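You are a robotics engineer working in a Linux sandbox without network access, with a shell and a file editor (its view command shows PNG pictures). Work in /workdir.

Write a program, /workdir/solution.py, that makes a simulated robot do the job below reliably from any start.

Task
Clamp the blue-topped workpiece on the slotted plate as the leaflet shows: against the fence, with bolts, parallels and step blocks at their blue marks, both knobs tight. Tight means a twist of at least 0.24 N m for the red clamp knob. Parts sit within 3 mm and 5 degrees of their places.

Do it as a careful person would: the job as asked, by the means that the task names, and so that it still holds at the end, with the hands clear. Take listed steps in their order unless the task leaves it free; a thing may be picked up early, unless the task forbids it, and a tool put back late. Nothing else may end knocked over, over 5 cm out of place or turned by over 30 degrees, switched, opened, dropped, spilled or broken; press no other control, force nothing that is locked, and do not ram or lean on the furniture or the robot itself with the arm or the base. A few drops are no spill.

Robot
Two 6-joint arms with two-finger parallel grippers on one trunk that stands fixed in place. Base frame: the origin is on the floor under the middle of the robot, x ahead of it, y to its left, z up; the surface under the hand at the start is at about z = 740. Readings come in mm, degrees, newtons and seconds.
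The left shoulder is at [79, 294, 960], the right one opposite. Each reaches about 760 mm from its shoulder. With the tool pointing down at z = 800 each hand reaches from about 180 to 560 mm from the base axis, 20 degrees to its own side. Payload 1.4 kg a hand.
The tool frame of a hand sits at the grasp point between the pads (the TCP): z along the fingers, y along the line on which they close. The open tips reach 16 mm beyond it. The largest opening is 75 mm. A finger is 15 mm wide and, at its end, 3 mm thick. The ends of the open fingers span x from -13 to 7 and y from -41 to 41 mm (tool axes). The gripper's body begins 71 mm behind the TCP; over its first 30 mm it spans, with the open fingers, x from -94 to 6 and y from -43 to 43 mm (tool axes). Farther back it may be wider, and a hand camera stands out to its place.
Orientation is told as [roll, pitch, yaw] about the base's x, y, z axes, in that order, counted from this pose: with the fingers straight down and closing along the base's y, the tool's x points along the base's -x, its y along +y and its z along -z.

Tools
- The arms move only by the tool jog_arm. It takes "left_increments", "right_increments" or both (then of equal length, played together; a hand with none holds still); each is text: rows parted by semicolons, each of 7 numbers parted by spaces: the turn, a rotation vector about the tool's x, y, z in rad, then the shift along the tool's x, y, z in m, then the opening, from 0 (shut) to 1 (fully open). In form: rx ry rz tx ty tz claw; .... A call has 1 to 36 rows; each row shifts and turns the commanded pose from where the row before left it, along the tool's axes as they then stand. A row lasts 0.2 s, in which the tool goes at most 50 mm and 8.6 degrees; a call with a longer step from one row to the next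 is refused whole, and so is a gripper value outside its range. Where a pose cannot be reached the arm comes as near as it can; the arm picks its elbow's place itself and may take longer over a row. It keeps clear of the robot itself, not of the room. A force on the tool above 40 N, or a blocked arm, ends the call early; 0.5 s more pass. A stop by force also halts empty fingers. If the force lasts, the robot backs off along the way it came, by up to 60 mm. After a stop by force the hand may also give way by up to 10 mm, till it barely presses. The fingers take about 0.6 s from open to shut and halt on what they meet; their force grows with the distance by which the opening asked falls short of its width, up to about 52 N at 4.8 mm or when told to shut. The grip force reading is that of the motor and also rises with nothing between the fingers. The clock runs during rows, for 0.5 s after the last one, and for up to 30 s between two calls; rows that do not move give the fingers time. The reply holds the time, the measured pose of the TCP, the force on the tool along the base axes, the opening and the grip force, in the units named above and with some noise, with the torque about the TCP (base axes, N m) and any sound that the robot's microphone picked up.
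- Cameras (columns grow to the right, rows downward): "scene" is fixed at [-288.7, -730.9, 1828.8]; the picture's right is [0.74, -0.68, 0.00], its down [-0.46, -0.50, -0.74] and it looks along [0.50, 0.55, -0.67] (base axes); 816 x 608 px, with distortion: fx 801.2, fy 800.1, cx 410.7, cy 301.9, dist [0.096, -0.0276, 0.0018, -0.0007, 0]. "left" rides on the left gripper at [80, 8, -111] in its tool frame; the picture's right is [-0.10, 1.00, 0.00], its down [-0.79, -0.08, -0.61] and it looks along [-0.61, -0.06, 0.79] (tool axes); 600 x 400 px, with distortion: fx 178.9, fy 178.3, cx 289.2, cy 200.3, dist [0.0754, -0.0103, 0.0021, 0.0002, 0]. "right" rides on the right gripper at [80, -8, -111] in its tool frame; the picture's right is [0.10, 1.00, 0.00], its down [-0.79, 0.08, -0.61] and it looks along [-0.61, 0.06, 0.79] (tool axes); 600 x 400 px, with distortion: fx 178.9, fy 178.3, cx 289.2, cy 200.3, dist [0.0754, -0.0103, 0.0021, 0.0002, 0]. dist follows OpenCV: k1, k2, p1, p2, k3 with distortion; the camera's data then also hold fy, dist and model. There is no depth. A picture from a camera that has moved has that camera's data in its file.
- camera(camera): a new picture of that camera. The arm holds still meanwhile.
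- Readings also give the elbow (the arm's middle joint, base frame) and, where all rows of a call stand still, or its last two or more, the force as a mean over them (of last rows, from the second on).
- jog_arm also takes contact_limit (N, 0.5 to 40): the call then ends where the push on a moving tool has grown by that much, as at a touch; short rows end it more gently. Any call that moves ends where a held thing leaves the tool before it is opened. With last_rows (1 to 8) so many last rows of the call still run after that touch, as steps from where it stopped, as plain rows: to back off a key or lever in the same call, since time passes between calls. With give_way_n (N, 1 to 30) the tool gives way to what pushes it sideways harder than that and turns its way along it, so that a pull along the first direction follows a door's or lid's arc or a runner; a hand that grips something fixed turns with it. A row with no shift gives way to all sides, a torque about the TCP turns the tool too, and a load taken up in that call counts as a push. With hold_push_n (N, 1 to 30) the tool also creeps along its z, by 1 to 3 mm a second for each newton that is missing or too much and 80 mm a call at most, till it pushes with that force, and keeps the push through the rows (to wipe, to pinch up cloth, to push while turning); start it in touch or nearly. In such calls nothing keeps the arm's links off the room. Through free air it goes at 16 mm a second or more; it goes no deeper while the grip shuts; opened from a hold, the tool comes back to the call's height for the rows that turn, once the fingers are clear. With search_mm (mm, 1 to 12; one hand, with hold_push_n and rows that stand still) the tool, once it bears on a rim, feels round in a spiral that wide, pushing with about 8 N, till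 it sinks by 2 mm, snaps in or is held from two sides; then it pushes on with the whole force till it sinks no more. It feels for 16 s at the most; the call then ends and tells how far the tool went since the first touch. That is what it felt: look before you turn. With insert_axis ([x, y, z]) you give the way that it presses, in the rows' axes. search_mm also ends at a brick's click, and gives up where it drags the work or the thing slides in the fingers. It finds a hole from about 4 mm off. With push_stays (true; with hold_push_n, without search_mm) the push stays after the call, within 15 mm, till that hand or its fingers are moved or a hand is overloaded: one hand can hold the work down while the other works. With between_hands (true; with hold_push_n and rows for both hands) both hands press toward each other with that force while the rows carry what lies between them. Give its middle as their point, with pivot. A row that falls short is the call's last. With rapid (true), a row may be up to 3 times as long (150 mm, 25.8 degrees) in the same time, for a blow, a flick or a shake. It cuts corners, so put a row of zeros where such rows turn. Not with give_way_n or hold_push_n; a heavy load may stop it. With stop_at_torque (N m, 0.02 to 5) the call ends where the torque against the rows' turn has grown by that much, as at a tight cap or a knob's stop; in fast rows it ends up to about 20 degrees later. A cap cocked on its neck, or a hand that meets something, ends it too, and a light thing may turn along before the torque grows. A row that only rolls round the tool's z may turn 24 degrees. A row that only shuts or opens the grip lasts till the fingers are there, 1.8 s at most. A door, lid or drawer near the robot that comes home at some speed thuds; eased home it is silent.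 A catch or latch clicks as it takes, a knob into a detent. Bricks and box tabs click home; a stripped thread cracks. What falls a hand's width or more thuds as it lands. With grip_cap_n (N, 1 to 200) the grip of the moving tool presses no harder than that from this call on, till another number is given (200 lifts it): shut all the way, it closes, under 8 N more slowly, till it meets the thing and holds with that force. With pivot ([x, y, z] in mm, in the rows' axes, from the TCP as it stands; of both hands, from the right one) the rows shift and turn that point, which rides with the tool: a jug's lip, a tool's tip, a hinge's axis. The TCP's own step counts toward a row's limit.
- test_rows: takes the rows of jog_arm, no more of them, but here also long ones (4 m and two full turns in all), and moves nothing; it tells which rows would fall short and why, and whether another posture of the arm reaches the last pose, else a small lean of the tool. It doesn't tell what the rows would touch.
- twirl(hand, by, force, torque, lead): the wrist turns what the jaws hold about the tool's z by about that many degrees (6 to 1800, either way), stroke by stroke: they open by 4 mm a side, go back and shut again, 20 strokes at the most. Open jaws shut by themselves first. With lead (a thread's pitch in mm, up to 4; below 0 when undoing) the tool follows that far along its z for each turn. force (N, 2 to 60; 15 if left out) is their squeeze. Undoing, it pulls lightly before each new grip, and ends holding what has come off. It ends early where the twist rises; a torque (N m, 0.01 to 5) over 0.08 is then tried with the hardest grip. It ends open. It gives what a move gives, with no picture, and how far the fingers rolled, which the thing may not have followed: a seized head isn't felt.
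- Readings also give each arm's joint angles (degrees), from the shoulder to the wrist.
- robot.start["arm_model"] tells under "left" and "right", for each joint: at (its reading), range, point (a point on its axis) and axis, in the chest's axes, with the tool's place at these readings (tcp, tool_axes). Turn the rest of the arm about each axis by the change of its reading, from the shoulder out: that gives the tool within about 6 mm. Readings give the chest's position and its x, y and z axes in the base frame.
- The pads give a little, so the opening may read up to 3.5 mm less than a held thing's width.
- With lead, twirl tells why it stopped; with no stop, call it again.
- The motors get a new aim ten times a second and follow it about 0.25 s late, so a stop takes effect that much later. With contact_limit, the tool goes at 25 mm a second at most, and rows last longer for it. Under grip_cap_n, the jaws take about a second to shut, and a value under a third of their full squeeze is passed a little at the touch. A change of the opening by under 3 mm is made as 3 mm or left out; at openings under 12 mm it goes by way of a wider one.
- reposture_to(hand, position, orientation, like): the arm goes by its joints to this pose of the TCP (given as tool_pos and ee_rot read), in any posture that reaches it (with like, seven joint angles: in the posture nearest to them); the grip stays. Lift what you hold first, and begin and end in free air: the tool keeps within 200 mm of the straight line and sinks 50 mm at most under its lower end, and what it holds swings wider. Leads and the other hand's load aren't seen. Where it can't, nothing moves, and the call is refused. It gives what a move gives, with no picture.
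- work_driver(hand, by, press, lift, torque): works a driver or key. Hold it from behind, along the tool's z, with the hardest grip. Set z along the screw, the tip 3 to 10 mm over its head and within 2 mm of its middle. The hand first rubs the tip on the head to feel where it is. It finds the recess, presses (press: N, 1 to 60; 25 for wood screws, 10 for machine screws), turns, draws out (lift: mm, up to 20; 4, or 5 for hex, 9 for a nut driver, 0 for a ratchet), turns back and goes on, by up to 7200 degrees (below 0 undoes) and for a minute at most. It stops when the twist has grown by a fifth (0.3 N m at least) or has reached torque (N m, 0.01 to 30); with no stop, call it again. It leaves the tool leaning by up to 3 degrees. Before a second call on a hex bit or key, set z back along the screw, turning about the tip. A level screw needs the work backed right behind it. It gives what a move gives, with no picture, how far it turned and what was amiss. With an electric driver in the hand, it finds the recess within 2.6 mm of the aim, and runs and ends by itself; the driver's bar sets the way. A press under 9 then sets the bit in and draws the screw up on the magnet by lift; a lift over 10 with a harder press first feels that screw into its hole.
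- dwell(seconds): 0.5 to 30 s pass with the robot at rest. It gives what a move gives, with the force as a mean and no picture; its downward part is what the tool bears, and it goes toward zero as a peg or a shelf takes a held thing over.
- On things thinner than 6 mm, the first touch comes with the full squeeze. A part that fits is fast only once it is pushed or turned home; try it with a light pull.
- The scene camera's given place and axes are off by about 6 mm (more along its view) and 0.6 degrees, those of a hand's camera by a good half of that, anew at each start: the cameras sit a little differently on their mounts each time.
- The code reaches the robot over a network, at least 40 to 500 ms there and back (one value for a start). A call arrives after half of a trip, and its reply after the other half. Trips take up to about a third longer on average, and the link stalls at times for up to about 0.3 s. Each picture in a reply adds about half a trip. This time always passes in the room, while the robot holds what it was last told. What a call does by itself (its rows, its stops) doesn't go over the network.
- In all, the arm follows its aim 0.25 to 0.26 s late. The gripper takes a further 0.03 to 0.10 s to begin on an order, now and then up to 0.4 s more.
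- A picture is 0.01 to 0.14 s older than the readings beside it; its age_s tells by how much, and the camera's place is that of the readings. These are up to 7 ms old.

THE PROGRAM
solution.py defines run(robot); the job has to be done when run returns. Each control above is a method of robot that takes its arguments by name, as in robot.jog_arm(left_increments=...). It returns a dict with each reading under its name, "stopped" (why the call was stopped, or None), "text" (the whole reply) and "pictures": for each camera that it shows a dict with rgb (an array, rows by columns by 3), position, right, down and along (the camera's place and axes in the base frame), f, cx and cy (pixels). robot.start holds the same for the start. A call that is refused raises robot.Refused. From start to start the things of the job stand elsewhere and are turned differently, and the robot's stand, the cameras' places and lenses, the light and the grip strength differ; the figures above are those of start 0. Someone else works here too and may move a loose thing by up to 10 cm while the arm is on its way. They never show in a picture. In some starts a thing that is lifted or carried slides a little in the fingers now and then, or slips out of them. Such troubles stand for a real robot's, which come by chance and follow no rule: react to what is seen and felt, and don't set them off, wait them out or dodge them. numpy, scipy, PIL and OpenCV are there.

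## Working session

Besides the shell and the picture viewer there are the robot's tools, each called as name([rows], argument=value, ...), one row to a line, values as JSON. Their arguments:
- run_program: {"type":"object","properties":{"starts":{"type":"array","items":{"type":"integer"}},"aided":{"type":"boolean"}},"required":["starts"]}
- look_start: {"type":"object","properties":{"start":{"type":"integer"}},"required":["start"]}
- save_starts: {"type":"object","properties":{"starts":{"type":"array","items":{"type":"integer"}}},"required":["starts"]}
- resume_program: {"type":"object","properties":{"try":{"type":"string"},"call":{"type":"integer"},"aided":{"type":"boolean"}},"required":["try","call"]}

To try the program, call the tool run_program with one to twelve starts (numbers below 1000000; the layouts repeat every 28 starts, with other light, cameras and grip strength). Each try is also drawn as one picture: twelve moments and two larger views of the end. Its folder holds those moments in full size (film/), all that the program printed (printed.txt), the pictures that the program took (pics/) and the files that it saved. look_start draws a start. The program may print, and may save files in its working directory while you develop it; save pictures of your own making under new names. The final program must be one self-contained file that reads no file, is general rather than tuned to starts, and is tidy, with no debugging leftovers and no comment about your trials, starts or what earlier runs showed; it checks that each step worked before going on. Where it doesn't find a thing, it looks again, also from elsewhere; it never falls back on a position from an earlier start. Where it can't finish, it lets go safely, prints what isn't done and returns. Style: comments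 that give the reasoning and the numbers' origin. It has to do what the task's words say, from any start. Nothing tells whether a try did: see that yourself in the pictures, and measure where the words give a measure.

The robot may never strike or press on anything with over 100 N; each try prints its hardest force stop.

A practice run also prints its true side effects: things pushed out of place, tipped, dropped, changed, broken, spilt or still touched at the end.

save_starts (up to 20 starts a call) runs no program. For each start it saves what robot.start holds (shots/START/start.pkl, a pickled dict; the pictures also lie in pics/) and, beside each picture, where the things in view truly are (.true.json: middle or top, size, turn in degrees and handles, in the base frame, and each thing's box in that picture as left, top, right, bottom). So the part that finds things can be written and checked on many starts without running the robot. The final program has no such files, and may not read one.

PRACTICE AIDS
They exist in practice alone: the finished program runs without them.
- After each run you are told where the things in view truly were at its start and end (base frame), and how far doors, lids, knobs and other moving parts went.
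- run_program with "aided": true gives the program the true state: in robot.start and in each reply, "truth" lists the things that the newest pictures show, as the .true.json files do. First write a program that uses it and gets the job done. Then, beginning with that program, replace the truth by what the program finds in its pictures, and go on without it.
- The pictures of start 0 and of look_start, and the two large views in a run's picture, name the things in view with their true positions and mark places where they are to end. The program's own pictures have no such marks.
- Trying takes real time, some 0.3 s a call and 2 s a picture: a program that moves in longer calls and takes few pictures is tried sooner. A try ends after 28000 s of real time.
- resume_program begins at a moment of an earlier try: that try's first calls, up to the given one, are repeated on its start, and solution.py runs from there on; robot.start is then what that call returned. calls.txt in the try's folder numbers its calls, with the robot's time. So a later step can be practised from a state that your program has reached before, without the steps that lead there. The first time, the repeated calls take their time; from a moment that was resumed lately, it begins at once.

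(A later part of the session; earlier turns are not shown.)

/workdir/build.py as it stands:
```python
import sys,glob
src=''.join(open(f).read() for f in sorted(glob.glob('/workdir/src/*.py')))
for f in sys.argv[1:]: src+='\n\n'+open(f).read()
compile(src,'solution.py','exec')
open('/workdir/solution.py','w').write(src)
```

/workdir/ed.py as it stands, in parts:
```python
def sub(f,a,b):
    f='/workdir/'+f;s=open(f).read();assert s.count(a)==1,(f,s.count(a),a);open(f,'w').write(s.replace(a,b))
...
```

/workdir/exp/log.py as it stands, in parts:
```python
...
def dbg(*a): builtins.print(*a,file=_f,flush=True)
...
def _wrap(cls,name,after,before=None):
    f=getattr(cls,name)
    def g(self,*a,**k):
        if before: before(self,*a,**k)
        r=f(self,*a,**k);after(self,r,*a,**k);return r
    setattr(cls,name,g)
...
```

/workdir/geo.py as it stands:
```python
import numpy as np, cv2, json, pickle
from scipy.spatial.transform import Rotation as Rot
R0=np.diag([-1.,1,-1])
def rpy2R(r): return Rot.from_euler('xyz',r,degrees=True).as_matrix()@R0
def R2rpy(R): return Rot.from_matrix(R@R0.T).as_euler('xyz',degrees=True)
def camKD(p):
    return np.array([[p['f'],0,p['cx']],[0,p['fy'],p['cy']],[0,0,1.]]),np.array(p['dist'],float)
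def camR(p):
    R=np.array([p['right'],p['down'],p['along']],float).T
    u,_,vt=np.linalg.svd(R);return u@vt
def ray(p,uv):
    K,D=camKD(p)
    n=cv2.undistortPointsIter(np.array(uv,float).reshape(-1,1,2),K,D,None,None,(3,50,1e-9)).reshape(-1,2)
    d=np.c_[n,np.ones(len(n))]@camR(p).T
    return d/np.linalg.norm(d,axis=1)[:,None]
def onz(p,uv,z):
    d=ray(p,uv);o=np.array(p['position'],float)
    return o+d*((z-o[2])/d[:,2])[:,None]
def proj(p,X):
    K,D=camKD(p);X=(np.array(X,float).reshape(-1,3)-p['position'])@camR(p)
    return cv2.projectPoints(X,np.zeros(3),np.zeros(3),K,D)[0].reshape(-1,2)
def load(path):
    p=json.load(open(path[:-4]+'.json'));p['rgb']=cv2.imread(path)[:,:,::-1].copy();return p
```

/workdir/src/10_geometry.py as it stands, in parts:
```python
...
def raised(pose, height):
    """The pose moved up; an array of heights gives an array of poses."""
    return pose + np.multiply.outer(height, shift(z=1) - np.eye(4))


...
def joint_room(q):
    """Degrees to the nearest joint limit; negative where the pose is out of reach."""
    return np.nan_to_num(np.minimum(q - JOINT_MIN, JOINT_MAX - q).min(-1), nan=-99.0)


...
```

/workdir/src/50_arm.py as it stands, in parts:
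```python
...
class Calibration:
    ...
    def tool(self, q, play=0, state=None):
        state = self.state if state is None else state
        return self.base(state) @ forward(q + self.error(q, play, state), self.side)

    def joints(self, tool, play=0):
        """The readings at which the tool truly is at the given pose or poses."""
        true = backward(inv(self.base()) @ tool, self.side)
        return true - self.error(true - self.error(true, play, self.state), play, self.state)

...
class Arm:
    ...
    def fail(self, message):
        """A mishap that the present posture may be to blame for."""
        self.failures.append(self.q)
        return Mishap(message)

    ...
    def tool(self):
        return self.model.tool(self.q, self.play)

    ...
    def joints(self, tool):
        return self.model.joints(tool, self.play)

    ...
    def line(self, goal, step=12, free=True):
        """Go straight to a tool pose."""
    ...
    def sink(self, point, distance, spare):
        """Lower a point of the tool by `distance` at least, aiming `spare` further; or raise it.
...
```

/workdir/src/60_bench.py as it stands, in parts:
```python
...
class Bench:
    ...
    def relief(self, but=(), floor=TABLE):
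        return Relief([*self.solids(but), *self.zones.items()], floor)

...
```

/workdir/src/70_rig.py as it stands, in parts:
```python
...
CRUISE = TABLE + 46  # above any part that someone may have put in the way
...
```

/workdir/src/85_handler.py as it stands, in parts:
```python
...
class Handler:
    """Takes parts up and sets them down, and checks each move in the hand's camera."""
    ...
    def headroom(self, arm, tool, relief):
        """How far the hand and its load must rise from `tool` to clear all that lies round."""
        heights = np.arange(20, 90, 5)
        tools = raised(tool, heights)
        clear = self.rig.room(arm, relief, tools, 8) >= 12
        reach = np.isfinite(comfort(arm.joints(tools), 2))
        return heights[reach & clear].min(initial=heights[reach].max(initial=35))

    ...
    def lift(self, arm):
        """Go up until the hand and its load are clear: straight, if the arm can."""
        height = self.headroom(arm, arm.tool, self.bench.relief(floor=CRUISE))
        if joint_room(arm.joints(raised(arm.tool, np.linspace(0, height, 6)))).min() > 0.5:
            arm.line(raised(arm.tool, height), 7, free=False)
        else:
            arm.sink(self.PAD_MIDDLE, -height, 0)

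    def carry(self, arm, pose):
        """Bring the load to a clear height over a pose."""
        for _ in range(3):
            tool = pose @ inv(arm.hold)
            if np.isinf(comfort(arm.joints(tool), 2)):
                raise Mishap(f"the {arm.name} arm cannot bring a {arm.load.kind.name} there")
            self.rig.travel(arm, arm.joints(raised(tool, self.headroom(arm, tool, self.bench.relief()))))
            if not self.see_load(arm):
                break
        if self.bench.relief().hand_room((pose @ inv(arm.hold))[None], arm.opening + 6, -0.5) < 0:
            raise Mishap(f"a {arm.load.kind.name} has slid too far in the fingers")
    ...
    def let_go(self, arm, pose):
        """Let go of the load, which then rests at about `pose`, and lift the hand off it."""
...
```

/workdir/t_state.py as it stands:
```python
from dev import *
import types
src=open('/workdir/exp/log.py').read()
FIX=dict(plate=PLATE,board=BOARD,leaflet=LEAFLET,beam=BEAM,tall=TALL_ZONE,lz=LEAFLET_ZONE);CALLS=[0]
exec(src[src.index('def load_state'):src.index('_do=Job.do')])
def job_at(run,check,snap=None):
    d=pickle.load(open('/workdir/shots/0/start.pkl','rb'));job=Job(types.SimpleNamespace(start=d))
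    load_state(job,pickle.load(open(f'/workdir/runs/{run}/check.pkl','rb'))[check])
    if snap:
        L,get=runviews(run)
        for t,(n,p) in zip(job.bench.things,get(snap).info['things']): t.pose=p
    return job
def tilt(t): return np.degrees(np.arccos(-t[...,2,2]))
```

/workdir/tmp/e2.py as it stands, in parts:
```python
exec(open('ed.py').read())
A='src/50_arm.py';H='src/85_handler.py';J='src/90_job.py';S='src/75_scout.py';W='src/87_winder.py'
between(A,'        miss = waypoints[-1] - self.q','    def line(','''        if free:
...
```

```bash
cd /workdir && cat exp/log.py exp/truth.py resume.py; cat src/87_winder.py
```

```text
import pickle, builtins, time as _time, traceback, functools
_f=open('dbg.txt','w')
np.set_printoptions(precision=2,suppress=True,linewidth=220)
def dbg(*a): builtins.print(*a,file=_f,flush=True)
SNAPS=[];_n=[0];TRUTH={};CALLS=[0];NOW=[0.]
class Spy:
    """counts calls, keeps truth"""
    def __init__(s,r): s._r=r;s.start=r.start;s.Refused=r.Refused;s._note(r.start)
    def _note(s,rep):
        NOW[0]=rep.get('time_s',NOW[0])
        if rep.get('truth'): TRUTH['last']=rep['truth']
        for t in rep.get('truth') or []: TRUTH[t['name'],tuple(t['centre'])]=t
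    def __getattr__(s,n):
        if n.startswith('_'): raise AttributeError(n)
        f=getattr(s._r,n)
        def g(**kw):
            CALLS[0]+=1;rep=f(**kw);s._note(rep);return rep
        return g
_pic=Arm.picture
def _picture(self):
    _n[0]+=1;return _pic(self)
Arm.picture=_picture
_snap=Rig.snap;_PF=[None];_F=Fit.__init__
def _Fw(self,views,shape,*a,**k):
    _F(self,views,shape,*a,**k)
    if shape is PLATE_MARKS: _PF[0]=self
Fit.__init__=_Fw
def _snapw(self,arm,**kw):
    v=_snap(self,arm,**kw);v.n=_n[0];v.plate=_PF[0]
    SNAPS.append(dict(n=_n[0],call=CALLS[0],name=arm.name,pose=v.pose,tool=arm.tool,opening=arm.opening,base=arm.model.base(),q=arm.q,play=arm.play,locked=v.locked,hold=arm.hold,brown=arm.brown.copy(),load=arm.load and arm.load.kind.name,things=[(t.kind.name,t.pose) for t in self.bench.things],fixtures={n:self.bench.fixtures.get(s) for n,s in(('board',BOARD),('leaflet',LEAFLET))},truth=TRUTH.get('last')))
    dbg('    snap',_n[0],arm.name[0],'t=%.0f'%NOW[0],'plate n=%d s=%.2f'%(v.plate.count,v.plate.support),untwist(v.plate.pose).round(1) if v.locked else 'UNLOCKED')
    return v
Rig.snap=_snapw
def dump(**kw): pickle.dump(dict(snaps=SNAPS,truth=[v for k,v in TRUTH.items() if k!='last'],**kw),open('log.pkl','wb'))
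_send=Arm.send;_last=['']
_halt=Arm.halt
def _haltw(self,m):
    _last[0]=[l for l in self.reply['text'].split('\n') if not l.startswith(('left_','right_','time_s','chest')) and l.strip()];dbg('  !! HALT',m,self.q,_last[0]);return _halt(self,m)
Arm.halt=_haltw
def _sendw(self,commands,**kw):
    _from=self.command.copy()
    try: _send(self,commands,**kw)
    except Mishap as e: dbg('  !! MISHAP',e,self.q,'from',_from,'to',commands[-1],_last[0]);raise
    extra=[l for l in self.reply['text'].split('\n') if not l.startswith(('left_','right_','time_s','chest','left joints allow','right joints allow','stops so far')) and l.strip()]
    if extra or abs(self.q-commands[-1]).max()>4: dbg('  !! send',self.name,(self.q-commands[-1]),self.q,extra,self.reply[self.name+'_force'],'t=%.0f'%NOW[0])
Arm.send=_sendw
def P6(p): return 'None' if p is None else '(%.1f %.1f %.1f yaw %.1f tilt %.1f)'%(*p[:3,3],np.degrees(np.arctan2(p[1,0],p[0,0])),np.degrees(np.arccos(np.clip(p[2,2],-1,1))))
def vs_truth(rig,thing,pose=None):
    pose=thing.pose if pose is None else pose
    if pose is None or 'last' not in TRUTH: return ''
    T=[t for t in true_things(TRUTH['last'],plate_origin(rig.arms[0].model.base())) if t.kind is thing.kind]
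    if not T: return 'truth?'
    m=thing.kind.middle(pose);t=min(T,key=lambda t:norm(t.middle-m))
    return 'err %s yaw %.0f%s'%((m-t.middle).round(1),thing.kind.gap(t.pose,pose)[5],' T%d'%t.tilt if t.tilt else '')
_sightings=Scout.sightings
def _sightingsw(self,views,kind,*a,**k):
    S=_sightings(self,views,kind,*a,**k);dbg('   sightings',kind.name,[v.n for v in views][-3:],' | '.join('%.2f+%.2f %s'%(s.contrast,s.fit.support,s.middle.round()) for s in S[:4]));return S
Scout.sightings=_sightingsw
_inspect=Scout.inspect
def _inspectw(self,t,*a):
    _inspect(self,t,*a);dbg('  inspect',t.kind.name,P6(t.pose),vs_truth(self.rig,t),'cpu %.0f'%_time.process_time())
Scout.inspect=_inspectw
LOGQ=[]
def _wrap(cls,name,after,before=None):
    f=getattr(cls,name)
    def g(self,*a,**k):
        if before: before(self,*a,**k)
        r=f(self,*a,**k);after(self,r,*a,**k);return r
    setattr(cls,name,g)
_wrap(Arm,'send',lambda s,r,*a,**k:LOGQ.append((NOW[0],s.side,*s.command,*s.q,*s.reply[s.name+'_force'],*s.reply[s.name+'_wrist_torque'],s.opening,s.reply[s.name+'_gripper_force'],*s.bias,*s.lead)))
SYNC=[]
_wrap(Arm,'synchronise',lambda s,r:SYNC.append((NOW[0],s.side,*s.command,*s._q0,*s.q)),lambda s:setattr(s,'_q0',s.q))
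_c0=[0]
def _b(s,*a,**k): _c0[0]=CALLS[0]
_wrap(Arm,'settle',lambda s,r,goal,slack,point,*a,**k:dbg('     settle',CALLS[0]-_c0[0],s.miss(goal,point),a),_b)
_wrap(Arm,'grip',lambda s,r,o:dbg('     grip %.1f -> %.1f'%(o,s.opening)))
def _tb(s,t,*a,**k): s._p=t.pose
_wrap(Handler,'track',lambda s,r,t,*a:dbg('   track',t.kind.name,P6(t.pose),'moved',t.kind.gap(s._p,t.pose).round(1),vs_truth(s.rig,t)),_tb)
_S=Sighting.__init__
def _Sw(self,views,*a,**k):
    _S(self,views,*a,**k)
    if len(views)==1 and sys._getframe(1).f_code.co_name=='track': dbg('     sight c=%.2f s=%.2f n=%d'%(self.contrast,self.fit.support,self.fit.count))
import sys
Sighting.__init__=_Sw
_wrap(Handler,'fit_load',lambda s,f,arm,v,*sp:(lambda g:dbg('     load s=%.2f n=%d'%(f.support,f.count),untwist(inv(arm.tool)@f.pose@inv(arm.hold)).round(1),'d2=%.0f'%(g@f.information@g)))(untwist(inv(arm.tool@arm.hold)@f.pose)))
_wrap(Handler,'see_load',lambda s,r,arm,**k:dbg('   see_load','SLID' if r else '',P6(arm.tool@arm.hold),vs_truth(s.rig,arm.load,arm.tool@arm.hold)))
_wrap(Handler,'feel_load',lambda s,r,arm,pose,*a,**k:dbg('  feel_load',P6(arm.tool@arm.hold),vs_truth(s.rig,arm.load,arm.tool@arm.hold)))
_wrap(Handler,'approach',lambda s,r,arm,pose,*a,**k:dbg('  approach ->%.1f'%s.height(arm,pose),P6(arm.tool@arm.hold),'F',arm.reply[arm.name+'_force']))
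def _pk(s,t,m):
    tl=m.start@inv(m.hold);dbg(' pick',t.kind.name,m.arm.name,'cost %.1f w %.0f'%(m.cost,m.width),'tilt %.0f'%np.degrees(np.arccos(-tl[2,2])),'q',m.arm.joints(tl).round(),'hold',untwist(m.hold).round(),'to',P6(m.end))
_wrap(Handler,'straddle',lambda *a:None,_pk)
_wrap(Handler,'push',lambda s,r,arm,*a,**k:dbg('  push short',r.round(1),P6(arm.tool@arm.hold)))
_wrap(Scout,'review',lambda s,r,T,*a,**k:[dbg('  review',t.kind.name,P6(t.pose),vs_truth(s.rig,t),'' if r else 'UNSOUND') for t in T])
_wrap(Job,'do',lambda s,r,kind,end,*a:dbg('DONE',kind.name,end,(kind,end) in s.placed and P6(s.placed[kind,end].pose),'call',CALLS[0],'t=%.0f cpu %.0f'%(NOW[0],_time.process_time())),lambda s,kind,end,*a:dbg('STEP',kind.name,end))
_wrap(Handler,'touch_down',lambda s,r,arm,pose,*a:dbg('  touch_down off %.1f'%r,P6(arm.tool@arm.hold),'aim',P6(pose)))
_wrap(Winder,'swing',lambda s,r,a,b,free=False,corrected=False:free or dbg('   wind %d'%b,'miss',s.arm.miss(s.tool(b),Handler.PAD_MIDDLE).round(1),'F',s.arm.reply[s.arm.name+'_force'],'T',s.arm.reply[s.arm.name+'_wrist_torque'],'w',s.arm.opening))
for _n_ in ('build','inspect'):
    def _mk(f):
        def g(self):
            try: f(self)
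            except Mishap: raise
            except Exception: dbg(traceback.format_exc());raise
        return g
    setattr(Job,_n_,_mk(getattr(Job,_n_)))
def print(*a):
    dbg('PRINT',*a,'t=%.0f'%NOW[0])
    if sys.exc_info()[0] not in(None,Mishap): dbg(traceback.format_exc())
    if not a[0].startswith('Mishap'): builtins.print(*a)
CHECK={};RESUME=None
FIX=dict(plate=PLATE,board=BOARD,leaflet=LEAFLET,beam=BEAM,tall=TALL_ZONE,lz=LEAFLET_ZONE);FIXN={v:k for k,v in FIX.items()}
def save_state(job,name):
    b=job.bench
    CHECK[name]=dict(call=CALLS[0],n=_n[0],arms=[dict({k:v for k,v in vars(a).items() if k in('q','play','command','lead','bias','claw','brown','width')},state=a.model.state,cov=a.model.covariance) for a in job.rig.arms],
      things=[t.pose for t in b.things],placed={(k.name,e):b.things.index(t) for (k,e),t in job.placed.items()},litter=np.packbits(b.litter),fixtures={FIXN[s]:p for s,p in b.fixtures.items() if s in FIXN},zones={FIXN[s]:p for s,p in b.zones.items() if s in FIXN})
    CHECK[name]=pickle.loads(pickle.dumps(CHECK[name]));pickle.dump(CHECK,open('check.pkl','wb'))
def load_state(job,S):
    b=job.bench;K={k.name:k for k in Bench.PARTS}
    for a,s in zip(job.rig.arms,S['arms']):
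        a.model.state=s.pop('state');a.model.covariance=s.pop('cov');vars(a).update(s)
    for t,p in zip(b.things,S['things']): t.pose=p
    job.placed.update({(K[k],e):b.things[i] for (k,e),i in S['placed'].items()})
    b.litter=np.unpackbits(S['litter'])[:b.litter.size].reshape(b.litter.shape)>0
    b.fixtures={FIX[k]:p for k,p in S['fixtures'].items()};b.zones={FIX[k]:p for k,p in S['zones'].items()};b.begun=True;CALLS[0]=S['call']
    for k,e,g,_ in job.steps():
        if (k,e) not in job.placed: break
        job.placed[k,e].goal=g;job.placed[k,e].last_known=job.placed[k,e].pose
_do=Job.do
def _dow(self,kind,end,*a):
    save_state(self,'%s%d'%(kind.name,end));_do(self,kind,end,*a);save_state(self,'last')
Job.do=_dow
def run(robot):
    job=Job(Spy(robot))
    if RESUME: load_state(job,pickle.loads(RESUME));job.scout.survey=lambda:None
    try: job.run()
    except Exception: dbg(traceback.format_exc());builtins.print(traceback.format_exc()[-100:])
    finally: dump(q=np.array(LOGQ),sync=np.array(SYNC))
NAMES={'blue-topped workpiece':WORKPIECE,'short parallel':PARALLEL,'tall step block':BLOCK,'strap clamp':STRAP,'stop fence':FENCE,'slot bolt':BOLT,'thick washer':WASHER,'red clamp knob':KNOB}
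def plate_origin(base):
    o=inv(base)[:3,3];return np.array([round(o[0]/50)*50,round((o[1]-40)/50)*50+40,740-TABLE])
def true_things(truth,origin):
    out=[]
    for t in truth:
        if t['name'] in NAMES:
            k=NAMES[t['name']];th=Thing(k,shift(*(np.array(t['centre'])-origin))@turn(Z,t['yaw'])@shift(*-k.solid.middle));th.tilt=t.get('tilt',0);out.append(th)
    return out
# usage: resume.py RUN CHECKPOINT [dev files]  -> builds solution.py that goes on from there; prints the call number
import sys,pickle,subprocess
C=pickle.load(open(f'/workdir/runs/{sys.argv[1]}/check.pkl','rb'))
if sys.argv[2] not in C: sys.exit(list(C))
S=C[sys.argv[2]];open('/workdir/tmp/resume_state.py','w').write('RESUME=%r\n'%pickle.dumps(S))
subprocess.run(['python','build.py','exp/truth.py','exp/log.py',*sys.argv[3:],'tmp/resume_state.py']);print('call',S['call'])


# ---------------------------------------------------------------- winding a knob tight

class Winder:
    """Turns a knob stroke by stroke about the place where it has to end.

    The tool's z lies beside the wrist's axis and is read some degrees wrong, so the strokes are
    made with the whole, calibrated arm. A grip that closes along the slot also draws the loose
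    bolt back to its mark.
    """

    # In N m over the free-running reading. The first is half as much again as is asked for; a
    # weak grip slips on the lobes before that, and then a lasting twist of the second will do.
    TIGHT, FIRM = 0.37, 0.28
    OPENING = 48.0  # the lobes span 32 mm
    PITCH = 1.25
    MOST_TURNS = 12  # five take up the play; many more mean that something is wrong

    def __init__(self, handler, knob, goal):
        self.handler, self.knob, self.axis = handler, knob, goal[:3, 3]
        seated = raised(goal, 1.5) @ turn(Z, heading_of(knob.pose))
        relief, options = handler.bench.relief([knob]), []
        for stroke in (180, 135, 90, 45):  # the lobes repeat every 45 degrees
            moves = [about(self.axis, turn(Z, -angle)) for angle in range(45, stroke + 1, 45)]
            for closing, toll in ((Y, 0), (None, 1.5)):
                stop = Stop(handler.rig, KNOB, seated @ KNOB.symmetry, relief, moves, 15, toll, closing)
                move = Move(stop, stop)
                options.append((move.cost + 300 / stroke, stroke, move))
        _, self.stroke, self.move = min(options, key=lambda option: option[0])
        self.arm, self.home = self.move.feasible().arm, self.move.start @ inv(self.move.hold)
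        self.idle = {}  # for each angle of the stroke the least torque: the arm's own friction
        # Friction leads the hand astray by up to 4 mm, and the loose bolt with it, but much the
        # same way in each stroke. So each stroke corrects the next.
        self.marks = np.arange(0, self.stroke + 1, 22.5)
        self.corrections = np.zeros((3, len(self.marks)))
        self.step, self.firm_steps = 22.5, 0

    def tool(self, angle):
        return about(self.axis, turn(Z, -angle)) @ self.home

    def swing(self, start, end, free=False, corrected=False):
        angles = np.linspace(start, end, int(np.ceil(abs(end - start) / 7.5)) + 1)[1:]
        tools = self.tool(angles)
        tools[:, :3, 3] += corrected * np.array([np.interp(angles, self.marks, row)
                                                 for row in self.corrections]).T
        self.arm.follow(self.arm.joints(tools), 40, free)

    def twist_felt(self, angle):
        torque = self.arm.reply[self.arm.name + "_wrist_torque"][Z]
        mark = np.ceil(angle / 45)
        self.idle[mark] = min(self.idle.get(mark, 0.15), max(torque, 0.06))
        return torque - self.idle[mark]

    def wind(self):
        """One stroke; returns whether the knob is tight."""
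        angle = 0
        while angle < self.stroke:
            step = min(self.step, self.stroke - angle)
            self.swing(angle, angle + step, corrected=True)
            angle += step
            felt = self.twist_felt(angle)
            self.firm_steps += felt > self.FIRM
            if felt > self.TIGHT or self.firm_steps > 9:
                return True
            if felt > 0.2:  # it grows by about 0.15 N m in 45 degrees
                self.step = 15
            miss = self.arm.miss(self.tool(angle), Handler.PAD_MIDDLE)[:3]
            self.corrections[:, self.marks == angle] += 0.5 * miss[:, None]
            self.corrections = self.corrections.clip(-4, 4)
        return False

    def let_go(self, turned):
        knob, arm = self.knob, self.arm
        height = max(knob.pose[Z, 3] - self.PITCH * turned / 360, self.axis[Z])
        knob.pose = shift(*self.axis[:2], height) @ turn(Z, heading_of(arm.tool @ self.move.hold))
        arm.relax()
        arm.grip(self.OPENING)

    def tighten(self, back):
        """Wind the knob tight, after undoing it by `back` degrees."""
        handler, arm, knob = self.handler, self.arm, self.knob
        handler.straddle(knob, self.move)
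        for _ in range(back // self.stroke):
            self.swing(0, self.stroke, free=True)
            handler.close(knob, self.move)
            self.swing(self.stroke, 0)
            self.let_go(-self.stroke)
        for _ in range(self.MOST_TURNS * 360 // self.stroke):
            arm.settle(self.home, [0.9, 0.7, 2, 1.5, 1.5, 3], handler.PAD_MIDDLE)
            handler.close(knob, self.move)
            tight = self.wind()
            self.let_go(self.stroke)
            if tight:
                break
            self.swing(self.stroke, 0, free=True)
            arm.synchronise()
            handler.rig.snap(arm)
        else:
            raise Mishap("a knob does not get tight")
        handler.lift(arm)
        handler.scout.review([knob], height=1.5)
```

```bash
cd /workdir && cat ed.py | head -20; python - <<'E'
from ed import *
sub('src/85_handler.py','''        """Go up until the hand and its load are clear: straight, if the arm can."""
        height = self.headroom(arm, arm.tool, self.bench.relief(floor=CRUISE))
        if joint_room(arm.joints(raised(arm.tool, np.linspace(0, height, 6)))).min() > 0.5:
            arm.line(raised(arm.tool, height), 7, free=False)
        else:
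            arm.sink(self.PAD_MIDDLE, -height, 0)
''','''        """Go up until the hand and its load are clear: straight, if the arm can."""
        start = arm.tool
        height = self.headroom(arm, start, self.bench.relief(floor=CRUISE))
        if joint_room(arm.joints(raised(start, np.linspace(0, height, 6)))).min() > 0.5:
            arm.line(raised(start, height), 7, free=False)
        else:
            arm.sink(self.PAD_MIDDLE, -height, 0)
        if arm.load and height >= 30 and (arm.tool - start)[Z, 3] < height / 4:
            self.abandon(arm, start @ arm.hold)

    def abandon(self, arm, pose):
        """Let go of a load that holds the hand down. It is caught, or no loose part at all."""
        thing = arm.load
        self.let_go(arm, pose)
        thing.not_at += [pose] * 3
        raise arm.fail(f"a {thing.kind.name} does not come free")
''')
E
cat >> exp/log.py <<'E'
_hr=Handler.headroom;_H=[0]
def _hrw(s,*a):
    _H[0]=_hr(s,*a);return _H[0]
Handler.headroom=_hrw
def _lb(s,arm): s._l=arm.tool;s._ld=arm.load
_wrap(Handler,'lift',lambda s,r,arm:s._ld and dbg('  lift',s._ld.kind.name,'%d rose %.1f'%(_H[0],(arm.tool-s._l)[2,3]),'F',arm.reply[arm.name+'_force']),_lb)
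_wrap(Handler,'abandon',lambda *a:None,lambda s,arm,pose:dbg('  ABANDON','%d rose %.1f'%(_H[0],(arm.tool@arm.hold-pose)[2,3]),'F',arm.reply[arm.name+'_force']))
E
python build.py exp/truth.py exp/log.py
```

```text
def sub(f,a,b):
    f='/workdir/'+f;s=open(f).read();assert s.count(a)==1,(f,s.count(a),a);open(f,'w').write(s.replace(a,b))
def between(f,a,b,new):
    f='/workdir/'+f;s=open(f).read();i=s.index(a);j=s.index(b,i) if b else len(s);open(f,'w').write(s[:i]+new+s[j:])
```

run_program(starts=[407,409], aided=true)

```text
start 407: the program ran to its end; ended at 2279 s after 1521 calls; force stops 0; side effects: none; picture: runs/055_start407/film.png
truly, at the start (base frame, mm): stop fence middle [555.0, -148.0, 759.0], turned 51.0 degrees; blue-topped workpiece middle [310.0, 210.0, 750.0], turned -164.0 degrees; slot bolt middle [585.0, -273.0, 787.0], turned -88.0 degrees; short parallel middle [411.0, 190.0, 748.0], turned 73.0 degrees; tall step block middle [568.0, 105.0, 762.0], turned 168.0 degrees; strap clamp middle [499.0, 239.0, 745.0], turned -92.0 degrees; thick washer middle [436.0, -279.0, 759.0], turned -88.0 degrees; slot bolt middle [588.0, -341.0, 787.0], turned -88.0 degrees; short parallel middle [356.0, 327.0, 748.0], turned 172.0 degrees; tall step block middle [673.0, 248.0, 762.0], turned 71.0 degrees; strap clamp middle [595.0, 260.0, 745.0], turned -86.0 degrees; thick washer middle [438.0, -347.0, 759.0], turned -88.0 degrees; red clamp knob middle [312.0, -188.0, 750.0], turned 176.0 degrees; red clamp knob middle [354.0, -318.0, 758.0], turned -36.0 degrees; short gib strip middle [323.0, -536.0, 751.0], turned 0.0 degrees; long gib strip middle [373.0, -548.0, 751.0], turned 0.0 degrees
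truly, at the end (base frame, mm): stop fence middle [482.0, -10.0, 779.0], turned 89.0 degrees; blue-topped workpiece middle [450.0, -12.0, 796.0], turned 90.0 degrees; slot bolt middle [450.0, 33.0, 796.0], turned -95.0 degrees; short parallel middle [439.0, -30.0, 778.0], turned 91.0 degrees; tall step block middle [450.0, -89.0, 792.0], turned -90.0 degrees; strap clamp middle [450.0, -66.0, 811.0], turned -90.0 degrees; thick washer middle [450.0, -53.0, 818.0], turned -12.0 degrees; slot bolt middle [450.0, -53.0, 796.0], turned -95.0 degrees; short parallel middle [440.0, 9.0, 778.0], turned 91.0 degrees; tall step block middle [450.0, 68.0, 792.0], turned 90.0 degrees; strap clamp middle [450.0, 44.0, 811.0], turned 90.0 degrees; thick washer middle [450.0, 32.0, 818.0], turned -10.0 degrees; red clamp knob middle [450.0, -53.0, 830.0], turned -79.0 degrees; red clamp knob middle [450.0, 33.0, 830.0], turned -81.0 degrees; short gib strip middle [323.0, -536.0, 751.0], turned 0.0 degrees; long gib strip middle [373.0, -548.0, 751.0], turned 0.0 degrees
The workpiece is clamped.

start 409: the program ran to its end; ended at 2693 s after 1620 calls; force stops 0; side effects: none; picture: runs/055_start409/film.png
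truly, at the start (base frame, mm): stop fence middle [547.0, -182.0, 759.0], turned 86.0 degrees; blue-topped workpiece middle [306.0, 124.0, 750.0], turned 10.0 degrees; slot bolt middle [584.0, -266.0, 787.0], turned -95.0 degrees; short parallel middle [451.0, 229.0, 748.0], turned -148.0 degrees; tall step block middle [586.0, 177.0, 762.0], turned 176.0 degrees; strap clamp middle [349.0, 231.0, 745.0], turned 126.0 degrees; thick washer middle [434.0, -253.0, 759.0], turned -95.0 degrees; slot bolt middle [578.0, -334.0, 787.0], turned -95.0 degrees; short parallel middle [467.0, 318.0, 748.0], turned 15.0 degrees; tall step block middle [671.0, 250.0, 762.0], turned -150.0 degrees; strap clamp middle [557.0, 104.0, 745.0], turned -87.0 degrees; thick washer middle [428.0, -321.0, 759.0], turned -95.0 degrees; red clamp knob middle [280.0, -128.0, 750.0], turned -82.0 degrees; red clamp knob middle [346.0, -339.0, 758.0], turned 70.0 degrees; short gib strip middle [323.0, -536.0, 751.0], turned 0.0 degrees; long gib strip middle [373.0, -548.0, 751.0], turned 0.0 degrees
truly, at the end (base frame, mm): stop fence middle [482.0, -10.0, 779.0], turned 90.0 degrees; blue-topped workpiece middle [450.0, -11.0, 796.0], turned -90.0 degrees; slot bolt middle [450.0, 34.0, 796.0], turned -95.0 degrees; short parallel middle [438.0, -29.0, 778.0], turned -89.0 degrees; tall step block middle [450.0, -89.0, 792.0], turned -90.0 degrees; strap clamp middle [450.0, 44.0, 811.0], turned 89.0 degrees; thick washer middle [449.0, -52.0, 818.0], turned 106.0 degrees; slot bolt middle [450.0, -53.0, 796.0], turned -95.0 degrees; short parallel middle [439.0, 10.0, 778.0], turned 90.0 degrees; tall step block middle [451.0, 69.0, 792.0], turned 90.0 degrees; strap clamp middle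 [450.0, -63.0, 811.0], turned -89.0 degrees; thick washer middle [450.0, 33.0, 818.0], turned -70.0 degrees; red clamp knob middle [450.0, -52.0, 830.0], turned 98.0 degrees; red clamp knob middle [450.0, 33.0, 830.0], turned -174.0 degrees; short gib strip middle [323.0, -536.0, 751.0], turned 0.0 degrees; long gib strip middle [373.0, -548.0, 751.0], turned 0.0 degrees
The workpiece is clamped.
```

```bash
cd /workdir; grep -hE "^PRINT|^Traceback" runs/055_*/dbg.txt | cut -c1-130; grep -h "  lift " runs/055_*/dbg.txt | awk '{printf "%s;", $0}' | sed 's/  lift //g; s/ F \[[^]]*\]//g'; echo; awk '/STEP strap -1/{f=1} f' runs/055_start409/dbg.txt | grep -vE "^     (load|grip|settle|sight)|   wind|!! send" | head -40 | cut -c1-200
```

```text
PRINT The workpiece is clamped. t=2278
PRINT Mishap: a step block is 1.9 mm off its place. t=814
PRINT Mishap: a strap is 2.5 mm off its place. t=1112
PRINT The workpiece is clamped. t=2693
bolt 50 rose 46.9;bolt 50 rose 49.3;fence 55 rose 46.7;parallel 55 rose 51.8;parallel 55 rose 53.2;workpiece 55 rose 52.0;step block 55 rose 44.0;step block 55 rose 47.1;step block 60 rose 38.7;strap 55 rose 50.9;strap 55 rose 47.0;strap 55 rose 51.5;washer 45 rose 43.7;washer 45 rose 44.6;knob 55 rose 54.1;knob 45 rose 43.8;bolt 50 rose 45.2;bolt 50 rose 45.4;fence 55 rose 44.7;parallel 55 rose 50.4;parallel 55 rose 53.7;workpiece 55 rose 52.4;step block 55 rose 46.2;step block 55 rose 39.4;strap 55 rose 51.7;strap 60 rose 57.5;washer 40 rose 38.0;washer 45 rose 44.0;knob 55 rose 52.9;knob 45 rose 44.5;
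STEP strap -1
    snap 161 r t=978 plate n=365 s=0.84 [ 0.6 -0.4 -0.2 -0.  -0.  -0. ]
    snap 162 r t=982 plate n=540 s=0.81 [-0.3  0.3  0.3  0.   0.   0. ]
  review bolt (-0.7 -42.6 -13.7 yaw 90.1 tilt 0.1) err [ 0.3 -0.6  0.3] yaw 0 
    snap 163 l t=996 plate n=355 s=0.87 [-0.3  0.5 -0.1  0.1  0.   0. ]
    snap 164 l t=1001 plate n=64 s=0.90 UNLOCKED
   sightings strap [163, 164] 0.82+0.71 [107. 113. -25.]
   sightings step block [163, 164] 0.38+0.32 [107. 101.  -5.] | 0.53+0.23 [105. 110. -20.]
  inspect strap (106.9 113.4 -30.0 yaw -87.3 tilt 0.0) err [-0.1 -0.6  0. ] yaw -0 cpu 87
 pick strap left cost 3.2 w 24 tilt 23 q [ 19.  66.  53.  51.  69. -63.] hold [   4.    0.   19.   -0. -158.   -0.] to (0.0 -54.4 36.0 yaw -90.0 tilt 0.0)
    snap 165 l t=1012 plate n=374 s=0.89 [ 0.6  0.2 -0.1 -0.1 -0.  -0. ]
   track strap (106.4 113.2 -30.0 yaw -88.0 tilt 0.0) moved [ 0.1 -0.5 -0.1 -0.   0.  -0.7] err [-0.6 -0.8 -0. ] yaw -1
    snap 166 l t=1015 plate n=263 s=0.87 [ 0.   0.1  0.  -0.   0.1  0. ]
   track strap (106.5 113.0 -30.1 yaw -88.2 tilt 0.0) moved [ 0.2  0.  -0.1 -0.   0.  -0.2] err [-0.5 -1.  -0.1] yaw -1
  lift strap 55 rose 51.7 F [-2.0, 0.2, -3.5]
    snap 167 l t=1026 plate n=320 s=0.91 [ 0.  -0.4  0.4 -0.1  0.  -0. ]
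   see_load  (105.8 112.2 21.6 yaw -87.6 tilt 0.6) err [-0.1 -0.8 -0.4] yaw -1
    snap 168 l t=1031 plate n=385 s=0.87 [-0.2 -0.5  0.2 -0.   0.  -0. ]
   see_load  (0.3 -49.9 83.9 yaw -89.9 tilt 0.2) err [ 0.3 -0.9 -0.1] yaw 0 T1
    snap 169 l t=1033 plate n=386 s=0.87 [-0.2 -0.5 -0.  -0.   0.  -0.1]
   see_load  (-1.4 -50.7 67.9 yaw -89.9 tilt 0.5) err [ 0.5 -0.7 -0.1] yaw 0 T1
    snap 170 l t=1038 plate n=377 s=0.88 [ 0.1 -0.2  0.7 -0.  -0.  -0. ]
   see_load  (-0.1 -52.0 66.8 yaw -89.6 tilt 0.6) err [-0.1 -1.  -0.2] yaw 0 T1
  approach ->-5.4 (-1.5 -50.5 59.0 yaw -89.6 tilt 0.4) F [-1.2, 2.0, -1.0]
  push short [0.3 0.8 0.2] (-1.0 -52.2 56.2 yaw -90.2 tilt 0.0)
  push short [-0.  -0.4 -0.8] (-0.7 -51.0 49.2 yaw -90.2 tilt 0.1)
  push short [-0.7 -0.  -0.9] (-0.1 -51.4 40.9 yaw -90.0 tilt 0.0)
    snap 171 l t=1047 plate n=353 s=0.89 [-0.2 -0.4 -0.  -0.   0.  -0.1]
   see_load  (2.3 -54.5 40.6 yaw -89.8 tilt 0.3) err [ 0.3 -0.5 -0.4] yaw 0
    snap 172 l t=1053 plate n=350 s=0.89 [-0.   0.3 -0.7  0.1  0.  -0. ]
   see_load  (1.7 -56.9 43.4 yaw -89.8 tilt 1.0) err [-0.3 -0.8 -0.6] yaw 0 T1
    snap 173 l t=1056 plate n=356 s=0.88 [ 0.1 -0.1  0.4 -0.   0.  -0. ]
   see_load  (0.5 -55.8 39.7 yaw -89.9 tilt 0.3) err [-0.5 -0.7 -0.3] yaw 0
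  approach ->-0.7 (-0.1 -55.4 35.3 yaw -89.9 tilt 0.4) F [-5.6, 4.2, -0.1]
    snap 174 l t=1059 plate n=357 s=0.87 [-0.2  0.2 -0.4  0.   0.1 -0. ]
  feel_load (0.0 -53.6 36.2 yaw -90.1 tilt 0.5) err [0.  1.5 0.2] yaw -0
  touch_down off 1.0 (0.0 -53.6 36.2 yaw -90.1 tilt 0.5) aim (-0.4 -54.4 36.0 yaw -90.0 tilt 0.0)
    snap 175 l t=1060 plate n=353 s=0.89 [ 0.1  0.1  0.2 -0.   0.   0. ]
   see_load  (2.2 -53.1 40.3 yaw -89.8 tilt 0.5) err [0.1 0.9 0.3] yaw 0 T1
    snap 176 l t=1065 plate n=352 s=0.88 [ 0.1 -0.1 -0.2 -0.   0.   0. ]
```

```bash
cd /workdir && cat dev.py; sed -n 1,60p t_far4.py; cat src/40_vision.py | sed -n 1,60p
```

```text
import glob,pickle,json,time,sys
exec(compile(''.join(open(f).read() for f in sorted(glob.glob('/workdir/src/*.py'))),'src','exec'))
from geo import load
from mont import mont
np.set_printoptions(precision=2,suppress=True,linewidth=200)
def draw(view,items,crop=None,k=4,others=(),raw=False):
    """items: [(shape,pose)]; returns BGR crop around the first item"""
    P=[]
    for shape,pose in items:
        rows,out=shape.edges(apply(inv(pose),view.eye[None])[0]);p=apply(pose,rows[:,:3]);s=view.sees(p,others);P.append((view.project(p[s]),out[s]))
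    if crop is None or np.isscalar(crop):
        u=P[0][0] if len(P[0][0]) else np.array([[300,200.]]);c=(u.min(0)+u.max(0))/2;r=crop or max(30,(u.max(0)-u.min(0)).max()/2+12)
        k=k if crop else 200/r;crop=(c[0]-r,c[1]-r,c[0]+r,c[1]+r)
    M=np.array([[k,0,-crop[0]*k],[0,k,-crop[1]*k]],float)
    im=cv2.warpAffine(view.rgb,M,(int((crop[2]-crop[0])*k),int((crop[3]-crop[1])*k)),flags=cv2.INTER_CUBIC).clip(0,255)
    im=(255*(im/255)**.75).astype('u1')[:,:,::-1].copy()
    if not raw:
      for u,out in P:
        for x,o in zip(u*k+M[:,2],out): cv2.circle(im,tuple(int(v*16) for v in x),12,(0,255,0) if o else (0,255,255),-1,cv2.LINE_AA,4)
    return im
def runviews(run):
    L=pickle.load(open(f'/workdir/runs/{run}/log.pkl','rb'))
    files=sorted((f for f in glob.glob(f'/workdir/runs/{run}/pics/*.png') if not f.split('/')[-1].startswith('000_')),key=lambda f:int(f.split('/')[-1].split('_')[0]))
    S={s['n']:s for s in L['snaps']}
    def get(n):
        s=S[n];v=View(load(files[n-1]),s['pose'],hand_blockers(s['tool'],s['opening']),s.get('brown',0));v.n=n;v.info=s;v.file=files[n-1];return v
    return L,get
def zoom(v,p,half,out=400,up=True):
    """virtual upright pinhole view centred on world point p, covering +-half mm"""
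    z=unit(p-v.eye);x=unit(np.cross(z,[0,0,1.]));y=np.cross(z,x);g=(np.arange(out)-out/2+.5)/out*2*half
    P=p+g[None,:,None]*x+g[:,None,None]*y
    im=cv2.remap(v.rgb,v.project(P).astype('f4'),None,cv2.INTER_CUBIC).clip(0,255)
    def to(Q):
        d=Q-v.eye;d=d/(d@z)[:,None]*((p-v.eye)@z);return np.c_[d@x,d@y]/(2*half)*out+out/2-.5
    return (255*(im/255)**.75).astype('u1')[:,:,::-1].copy(),to
def over(v,p,half,items,out=400,others=()):
    im,to=zoom(v,p,half,out)
    for shape,pose in items:
        rows,o=shape.edges(apply(inv(pose),v.eye[None])[0]);P=apply(pose,rows[:,:3]);s=v.sees(P,others)
        for x,k in zip(to(P[s]),o[s]): cv2.circle(im,tuple(int(a*16) for a in x),14,(0,255,0) if k else (0,255,255),-1,cv2.LINE_AA,4)
    return im
def plane(v,o,ex,ey,rx,ry,k=10,tick=5):
    """rectify onto the plane o+a*ex+b*ey (b up), with ticks"""
    a=np.arange(rx[0],rx[1],1/k)+.5/k;b=np.arange(ry[1],ry[0],-1/k)-.5/k
    P=np.array(o,float)+a[None,:,None]*np.array(ex,float)+b[:,None,None]*np.array(ey,float)
    im=cv2.remap(v.rgb,v.project(P).astype('f4'),None,cv2.INTER_CUBIC).clip(0,255)
    im=(255*(im/255)**.6).astype('u1')[:,:,::-1].copy()
    for x in np.arange(np.ceil(rx[0]/tick)*tick,rx[1],tick):
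        for y in np.arange(np.ceil(ry[0]/tick)*tick,ry[1],tick):
            c=(int((x-rx[0])*k),int((ry[1]-y)*k));cv2.drawMarker(im,c,(0,255,255) if x and y else (0,0,255),cv2.MARKER_CROSS,5,1)
        if x%(2*tick)==0: cv2.putText(im,'%g'%x,(int((x-rx[0])*k)-6,im.shape[0]-3),0,.4,(0,255,0),1)
    for y in np.arange(np.ceil(ry[0]/tick)*tick,ry[1],tick): cv2.putText(im,'%g'%y,(0,int((ry[1]-y)*k)+4),0,.4,(0,255,0),1)
    return im

KIND={k.name:k for k in Bench.PARTS}
def tile(ims,cols,name='tmp/t.png'):
    h=max(i.shape[0] for i in ims);w=max(i.shape[1] for i in ims);rows=-(-len(ims)//cols);o=np.zeros((rows*h,cols*w,3),'u1')
    for k,i in enumerate(ims): o[k//cols*h:k//cols*h+i.shape[0],k%cols*w:k%cols*w+i.shape[1]]=i
    cv2.imwrite('/workdir/'+name,o)
def label(im,t): cv2.putText(im,str(t),(4,14),0,.5,(255,255,0),1);return im
def full(v): return label((255*(v.rgb/255)**.75).astype('u1')[:,:,::-1].copy(),v.n)
from t_state import *
import re
for run in sys.argv[1:]:
    L,get=runviews(run);S={s['n']:s for s in L['snaps']};step=None;n=None;pre=0
    for l in open(f'runs/{run}/dbg.txt'):
        if m:=re.match(r'STEP (.*) (-?\d)',l): step=m[1]+m[2]
        if m:=re.match(r'    snap (\d+) ',l): n=int(m[1]);lock='UNL' not in l
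        if l.startswith(' pick'): pre=2
        if (m:=re.match(r'   track (.*?) \(',l)) and pre:
            pre-=1
            if lock: continue
            v=get(n);s=v.info;kind=KIND[m[1]];job=job_at(run,step,n);arm=job.rig.arms[s['name']=='right']
            thing=min((t for t in job.bench.things if t.kind is kind and t.pose is not None),key=lambda t:norm(t.middle-s['tool'][:3,3]));pose=thing.pose
            m=arm.model
            D=m.doubt(lambda st: inv(m.tool(s['q'],s['play'],st)@m.mount(st))@pose);dz=norm((pose[:3,:3]@D[:3])[2])
            out=[]
            for B in (flat_doubt(pose,2,2,.3),flat_doubt(pose,2,2,1.5*dz)):
                T=Sighting([v],kind,pose,B,job.bench.solids([thing]));out.append(T)
            d=out[1].middle-out[0].middle
            if abs(d).max()>1.2: print(run,n,kind.name,'dz %.1f'%dz,' '.join('c %.2f s %.2f'%(T.contrast,T.fit.support) for T in out),(out[0].middle-thing.middle).round(1),(out[1].middle-thing.middle).round(1))
            else: print(end='.')


# ---------------------------------------------------------------- pictures and edge fitting

class View:
    """A picture with its camera's pose and the solids (with poses) that may block its sight."""

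    def __init__(self, picture, pose, blockers=(), brown=0, locked=False):
        self.rgb = picture["rgb"].astype(np.float32)
        self.brown = brown  # the table's log_colour for this camera
        self.focal = np.array([picture["f"], picture["fy"]])
        self.centre = np.array([picture["cx"], picture["cy"]])
        self.distortion = np.array(picture["dist"], float)
        self.pose = pose
        self.blockers = list(blockers)
        self.locked = locked  # whether its pose has been measured on the plate

    @property
    def eye(self):
        return self.pose[:3, 3]

    def project(self, points):
        local = (points - self.eye) @ self.pose[:3, :3]
        x, y = np.moveaxis(local[..., :2] / np.maximum(local[..., 2:], 1e-3), -1, 0)
        k1, k2, p1, p2, _ = self.distortion
        # The lens polynomial folds back far outside the picture, so it is cut off there.
        r2 = np.minimum(x * x + y * y, 5)
        gain = 1 + k1 * r2 + k2 * r2 * r2
        bent = [x * gain + 2 * p1 * x * y + p2 * (r2 + 2 * x * x),
                y * gain + 2 * p2 * x * y + p1 * (r2 + 2 * y * y)]
        pixels = np.stack(bent, -1) * self.focal + self.centre
        return np.where((r2 < 5)[..., None], pixels, -999.0)

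    def colours(self, pixels):
        """Colours at a two-dimensional array of pixel positions."""
        return cv2.remap(self.rgb, pixels.astype(np.float32), None, cv2.INTER_LINEAR,
                         borderMode=cv2.BORDER_REPLICATE)

    def painted(self, points, paint):
        colour = log_colour(self.colours(self.project(points))) - self.brown
        return paint(*np.moveaxis(colour, -1, 0)).astype(np.float32)

    def frames(self, pixels):
        return ((pixels > 4) & (pixels < np.array(self.rgb.shape[1::-1]) - 5)).all(-1)

    def sees(self, points, others=()):
        """Which points lie inside the picture with nothing in front of them."""
        seen = self.frames(self.project(points))
        rays = unit(points - self.eye)
        for solid, pose in self.blockers + list(others):
            middle = apply(pose, solid.middle[None])[0] - self.eye
            close = seen & (middle @ middle - (rays @ middle) ** 2 < solid.radius ** 2)
            if close.any():
                back = inv(pose)
                seen[close] = ~solid.hides(apply(back, points[close]), apply(back, self.eye[None])[0])
        return seen


class Profiles:
    """Edge strength across each visible edge point of a shape, within `reach` pixels."""
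```

```bash
cd /workdir && cat t_state.py geo.py | head -60; ls runs/054_start409/pics/*.png | sed 's/.*\///' | sort -n | tail -22 | tr '\n' ' '
```

```text
from dev import *
import types
src=open('/workdir/exp/log.py').read()
FIX=dict(plate=PLATE,board=BOARD,leaflet=LEAFLET,beam=BEAM,tall=TALL_ZONE,lz=LEAFLET_ZONE);CALLS=[0]
exec(src[src.index('def load_state'):src.index('_do=Job.do')])
def job_at(run,check,snap=None):
    d=pickle.load(open('/workdir/shots/0/start.pkl','rb'));job=Job(types.SimpleNamespace(start=d))
    load_state(job,pickle.load(open(f'/workdir/runs/{run}/check.pkl','rb'))[check])
    if snap:
        L,get=runviews(run)
        for t,(n,p) in zip(job.bench.things,get(snap).info['things']): t.pose=p
    return job
def tilt(t): return np.degrees(np.arccos(-t[...,2,2]))
import numpy as np, cv2, json, pickle
from scipy.spatial.transform import Rotation as Rot
R0=np.diag([-1.,1,-1])
def rpy2R(r): return Rot.from_euler('xyz',r,degrees=True).as_matrix()@R0
def R2rpy(R): return Rot.from_matrix(R@R0.T).as_euler('xyz',degrees=True)
def camKD(p):
    return np.array([[p['f'],0,p['cx']],[0,p['fy'],p['cy']],[0,0,1.]]),np.array(p['dist'],float)
def camR(p):
    R=np.array([p['right'],p['down'],p['along']],float).T
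    u,_,vt=np.linalg.svd(R);return u@vt
def ray(p,uv):
    K,D=camKD(p)
    n=cv2.undistortPointsIter(np.array(uv,float).reshape(-1,1,2),K,D,None,None,(3,50,1e-9)).reshape(-1,2)
    d=np.c_[n,np.ones(len(n))]@camR(p).T
    return d/np.linalg.norm(d,axis=1)[:,None]
def onz(p,uv,z):
    d=ray(p,uv);o=np.array(p['position'],float)
    return o+d*((z-o[2])/d[:,2])[:,None]
def proj(p,X):
    K,D=camKD(p);X=(np.array(X,float).reshape(-1,3)-p['position'])@camR(p)
    return cv2.projectPoints(X,np.zeros(3),np.zeros(3),K,D)[0].reshape(-1,2)
def load(path):
    p=json.load(open(path[:-4]+'.json'));p['rgb']=cv2.imread(path)[:,:,::-1].copy();return p
507_left.png 510_left.png 514_left.png 516_left.png 526_left.png 529_left.png 532_left.png 534_left.png 536_left.png 538_left.png 543_left.png 545_left.png 550_left.png 553_left.png 556_left.png 561_right.png 564_right.png 569_left.png 573_left.png 577_left.png 579_left.png 585_left.png 
```

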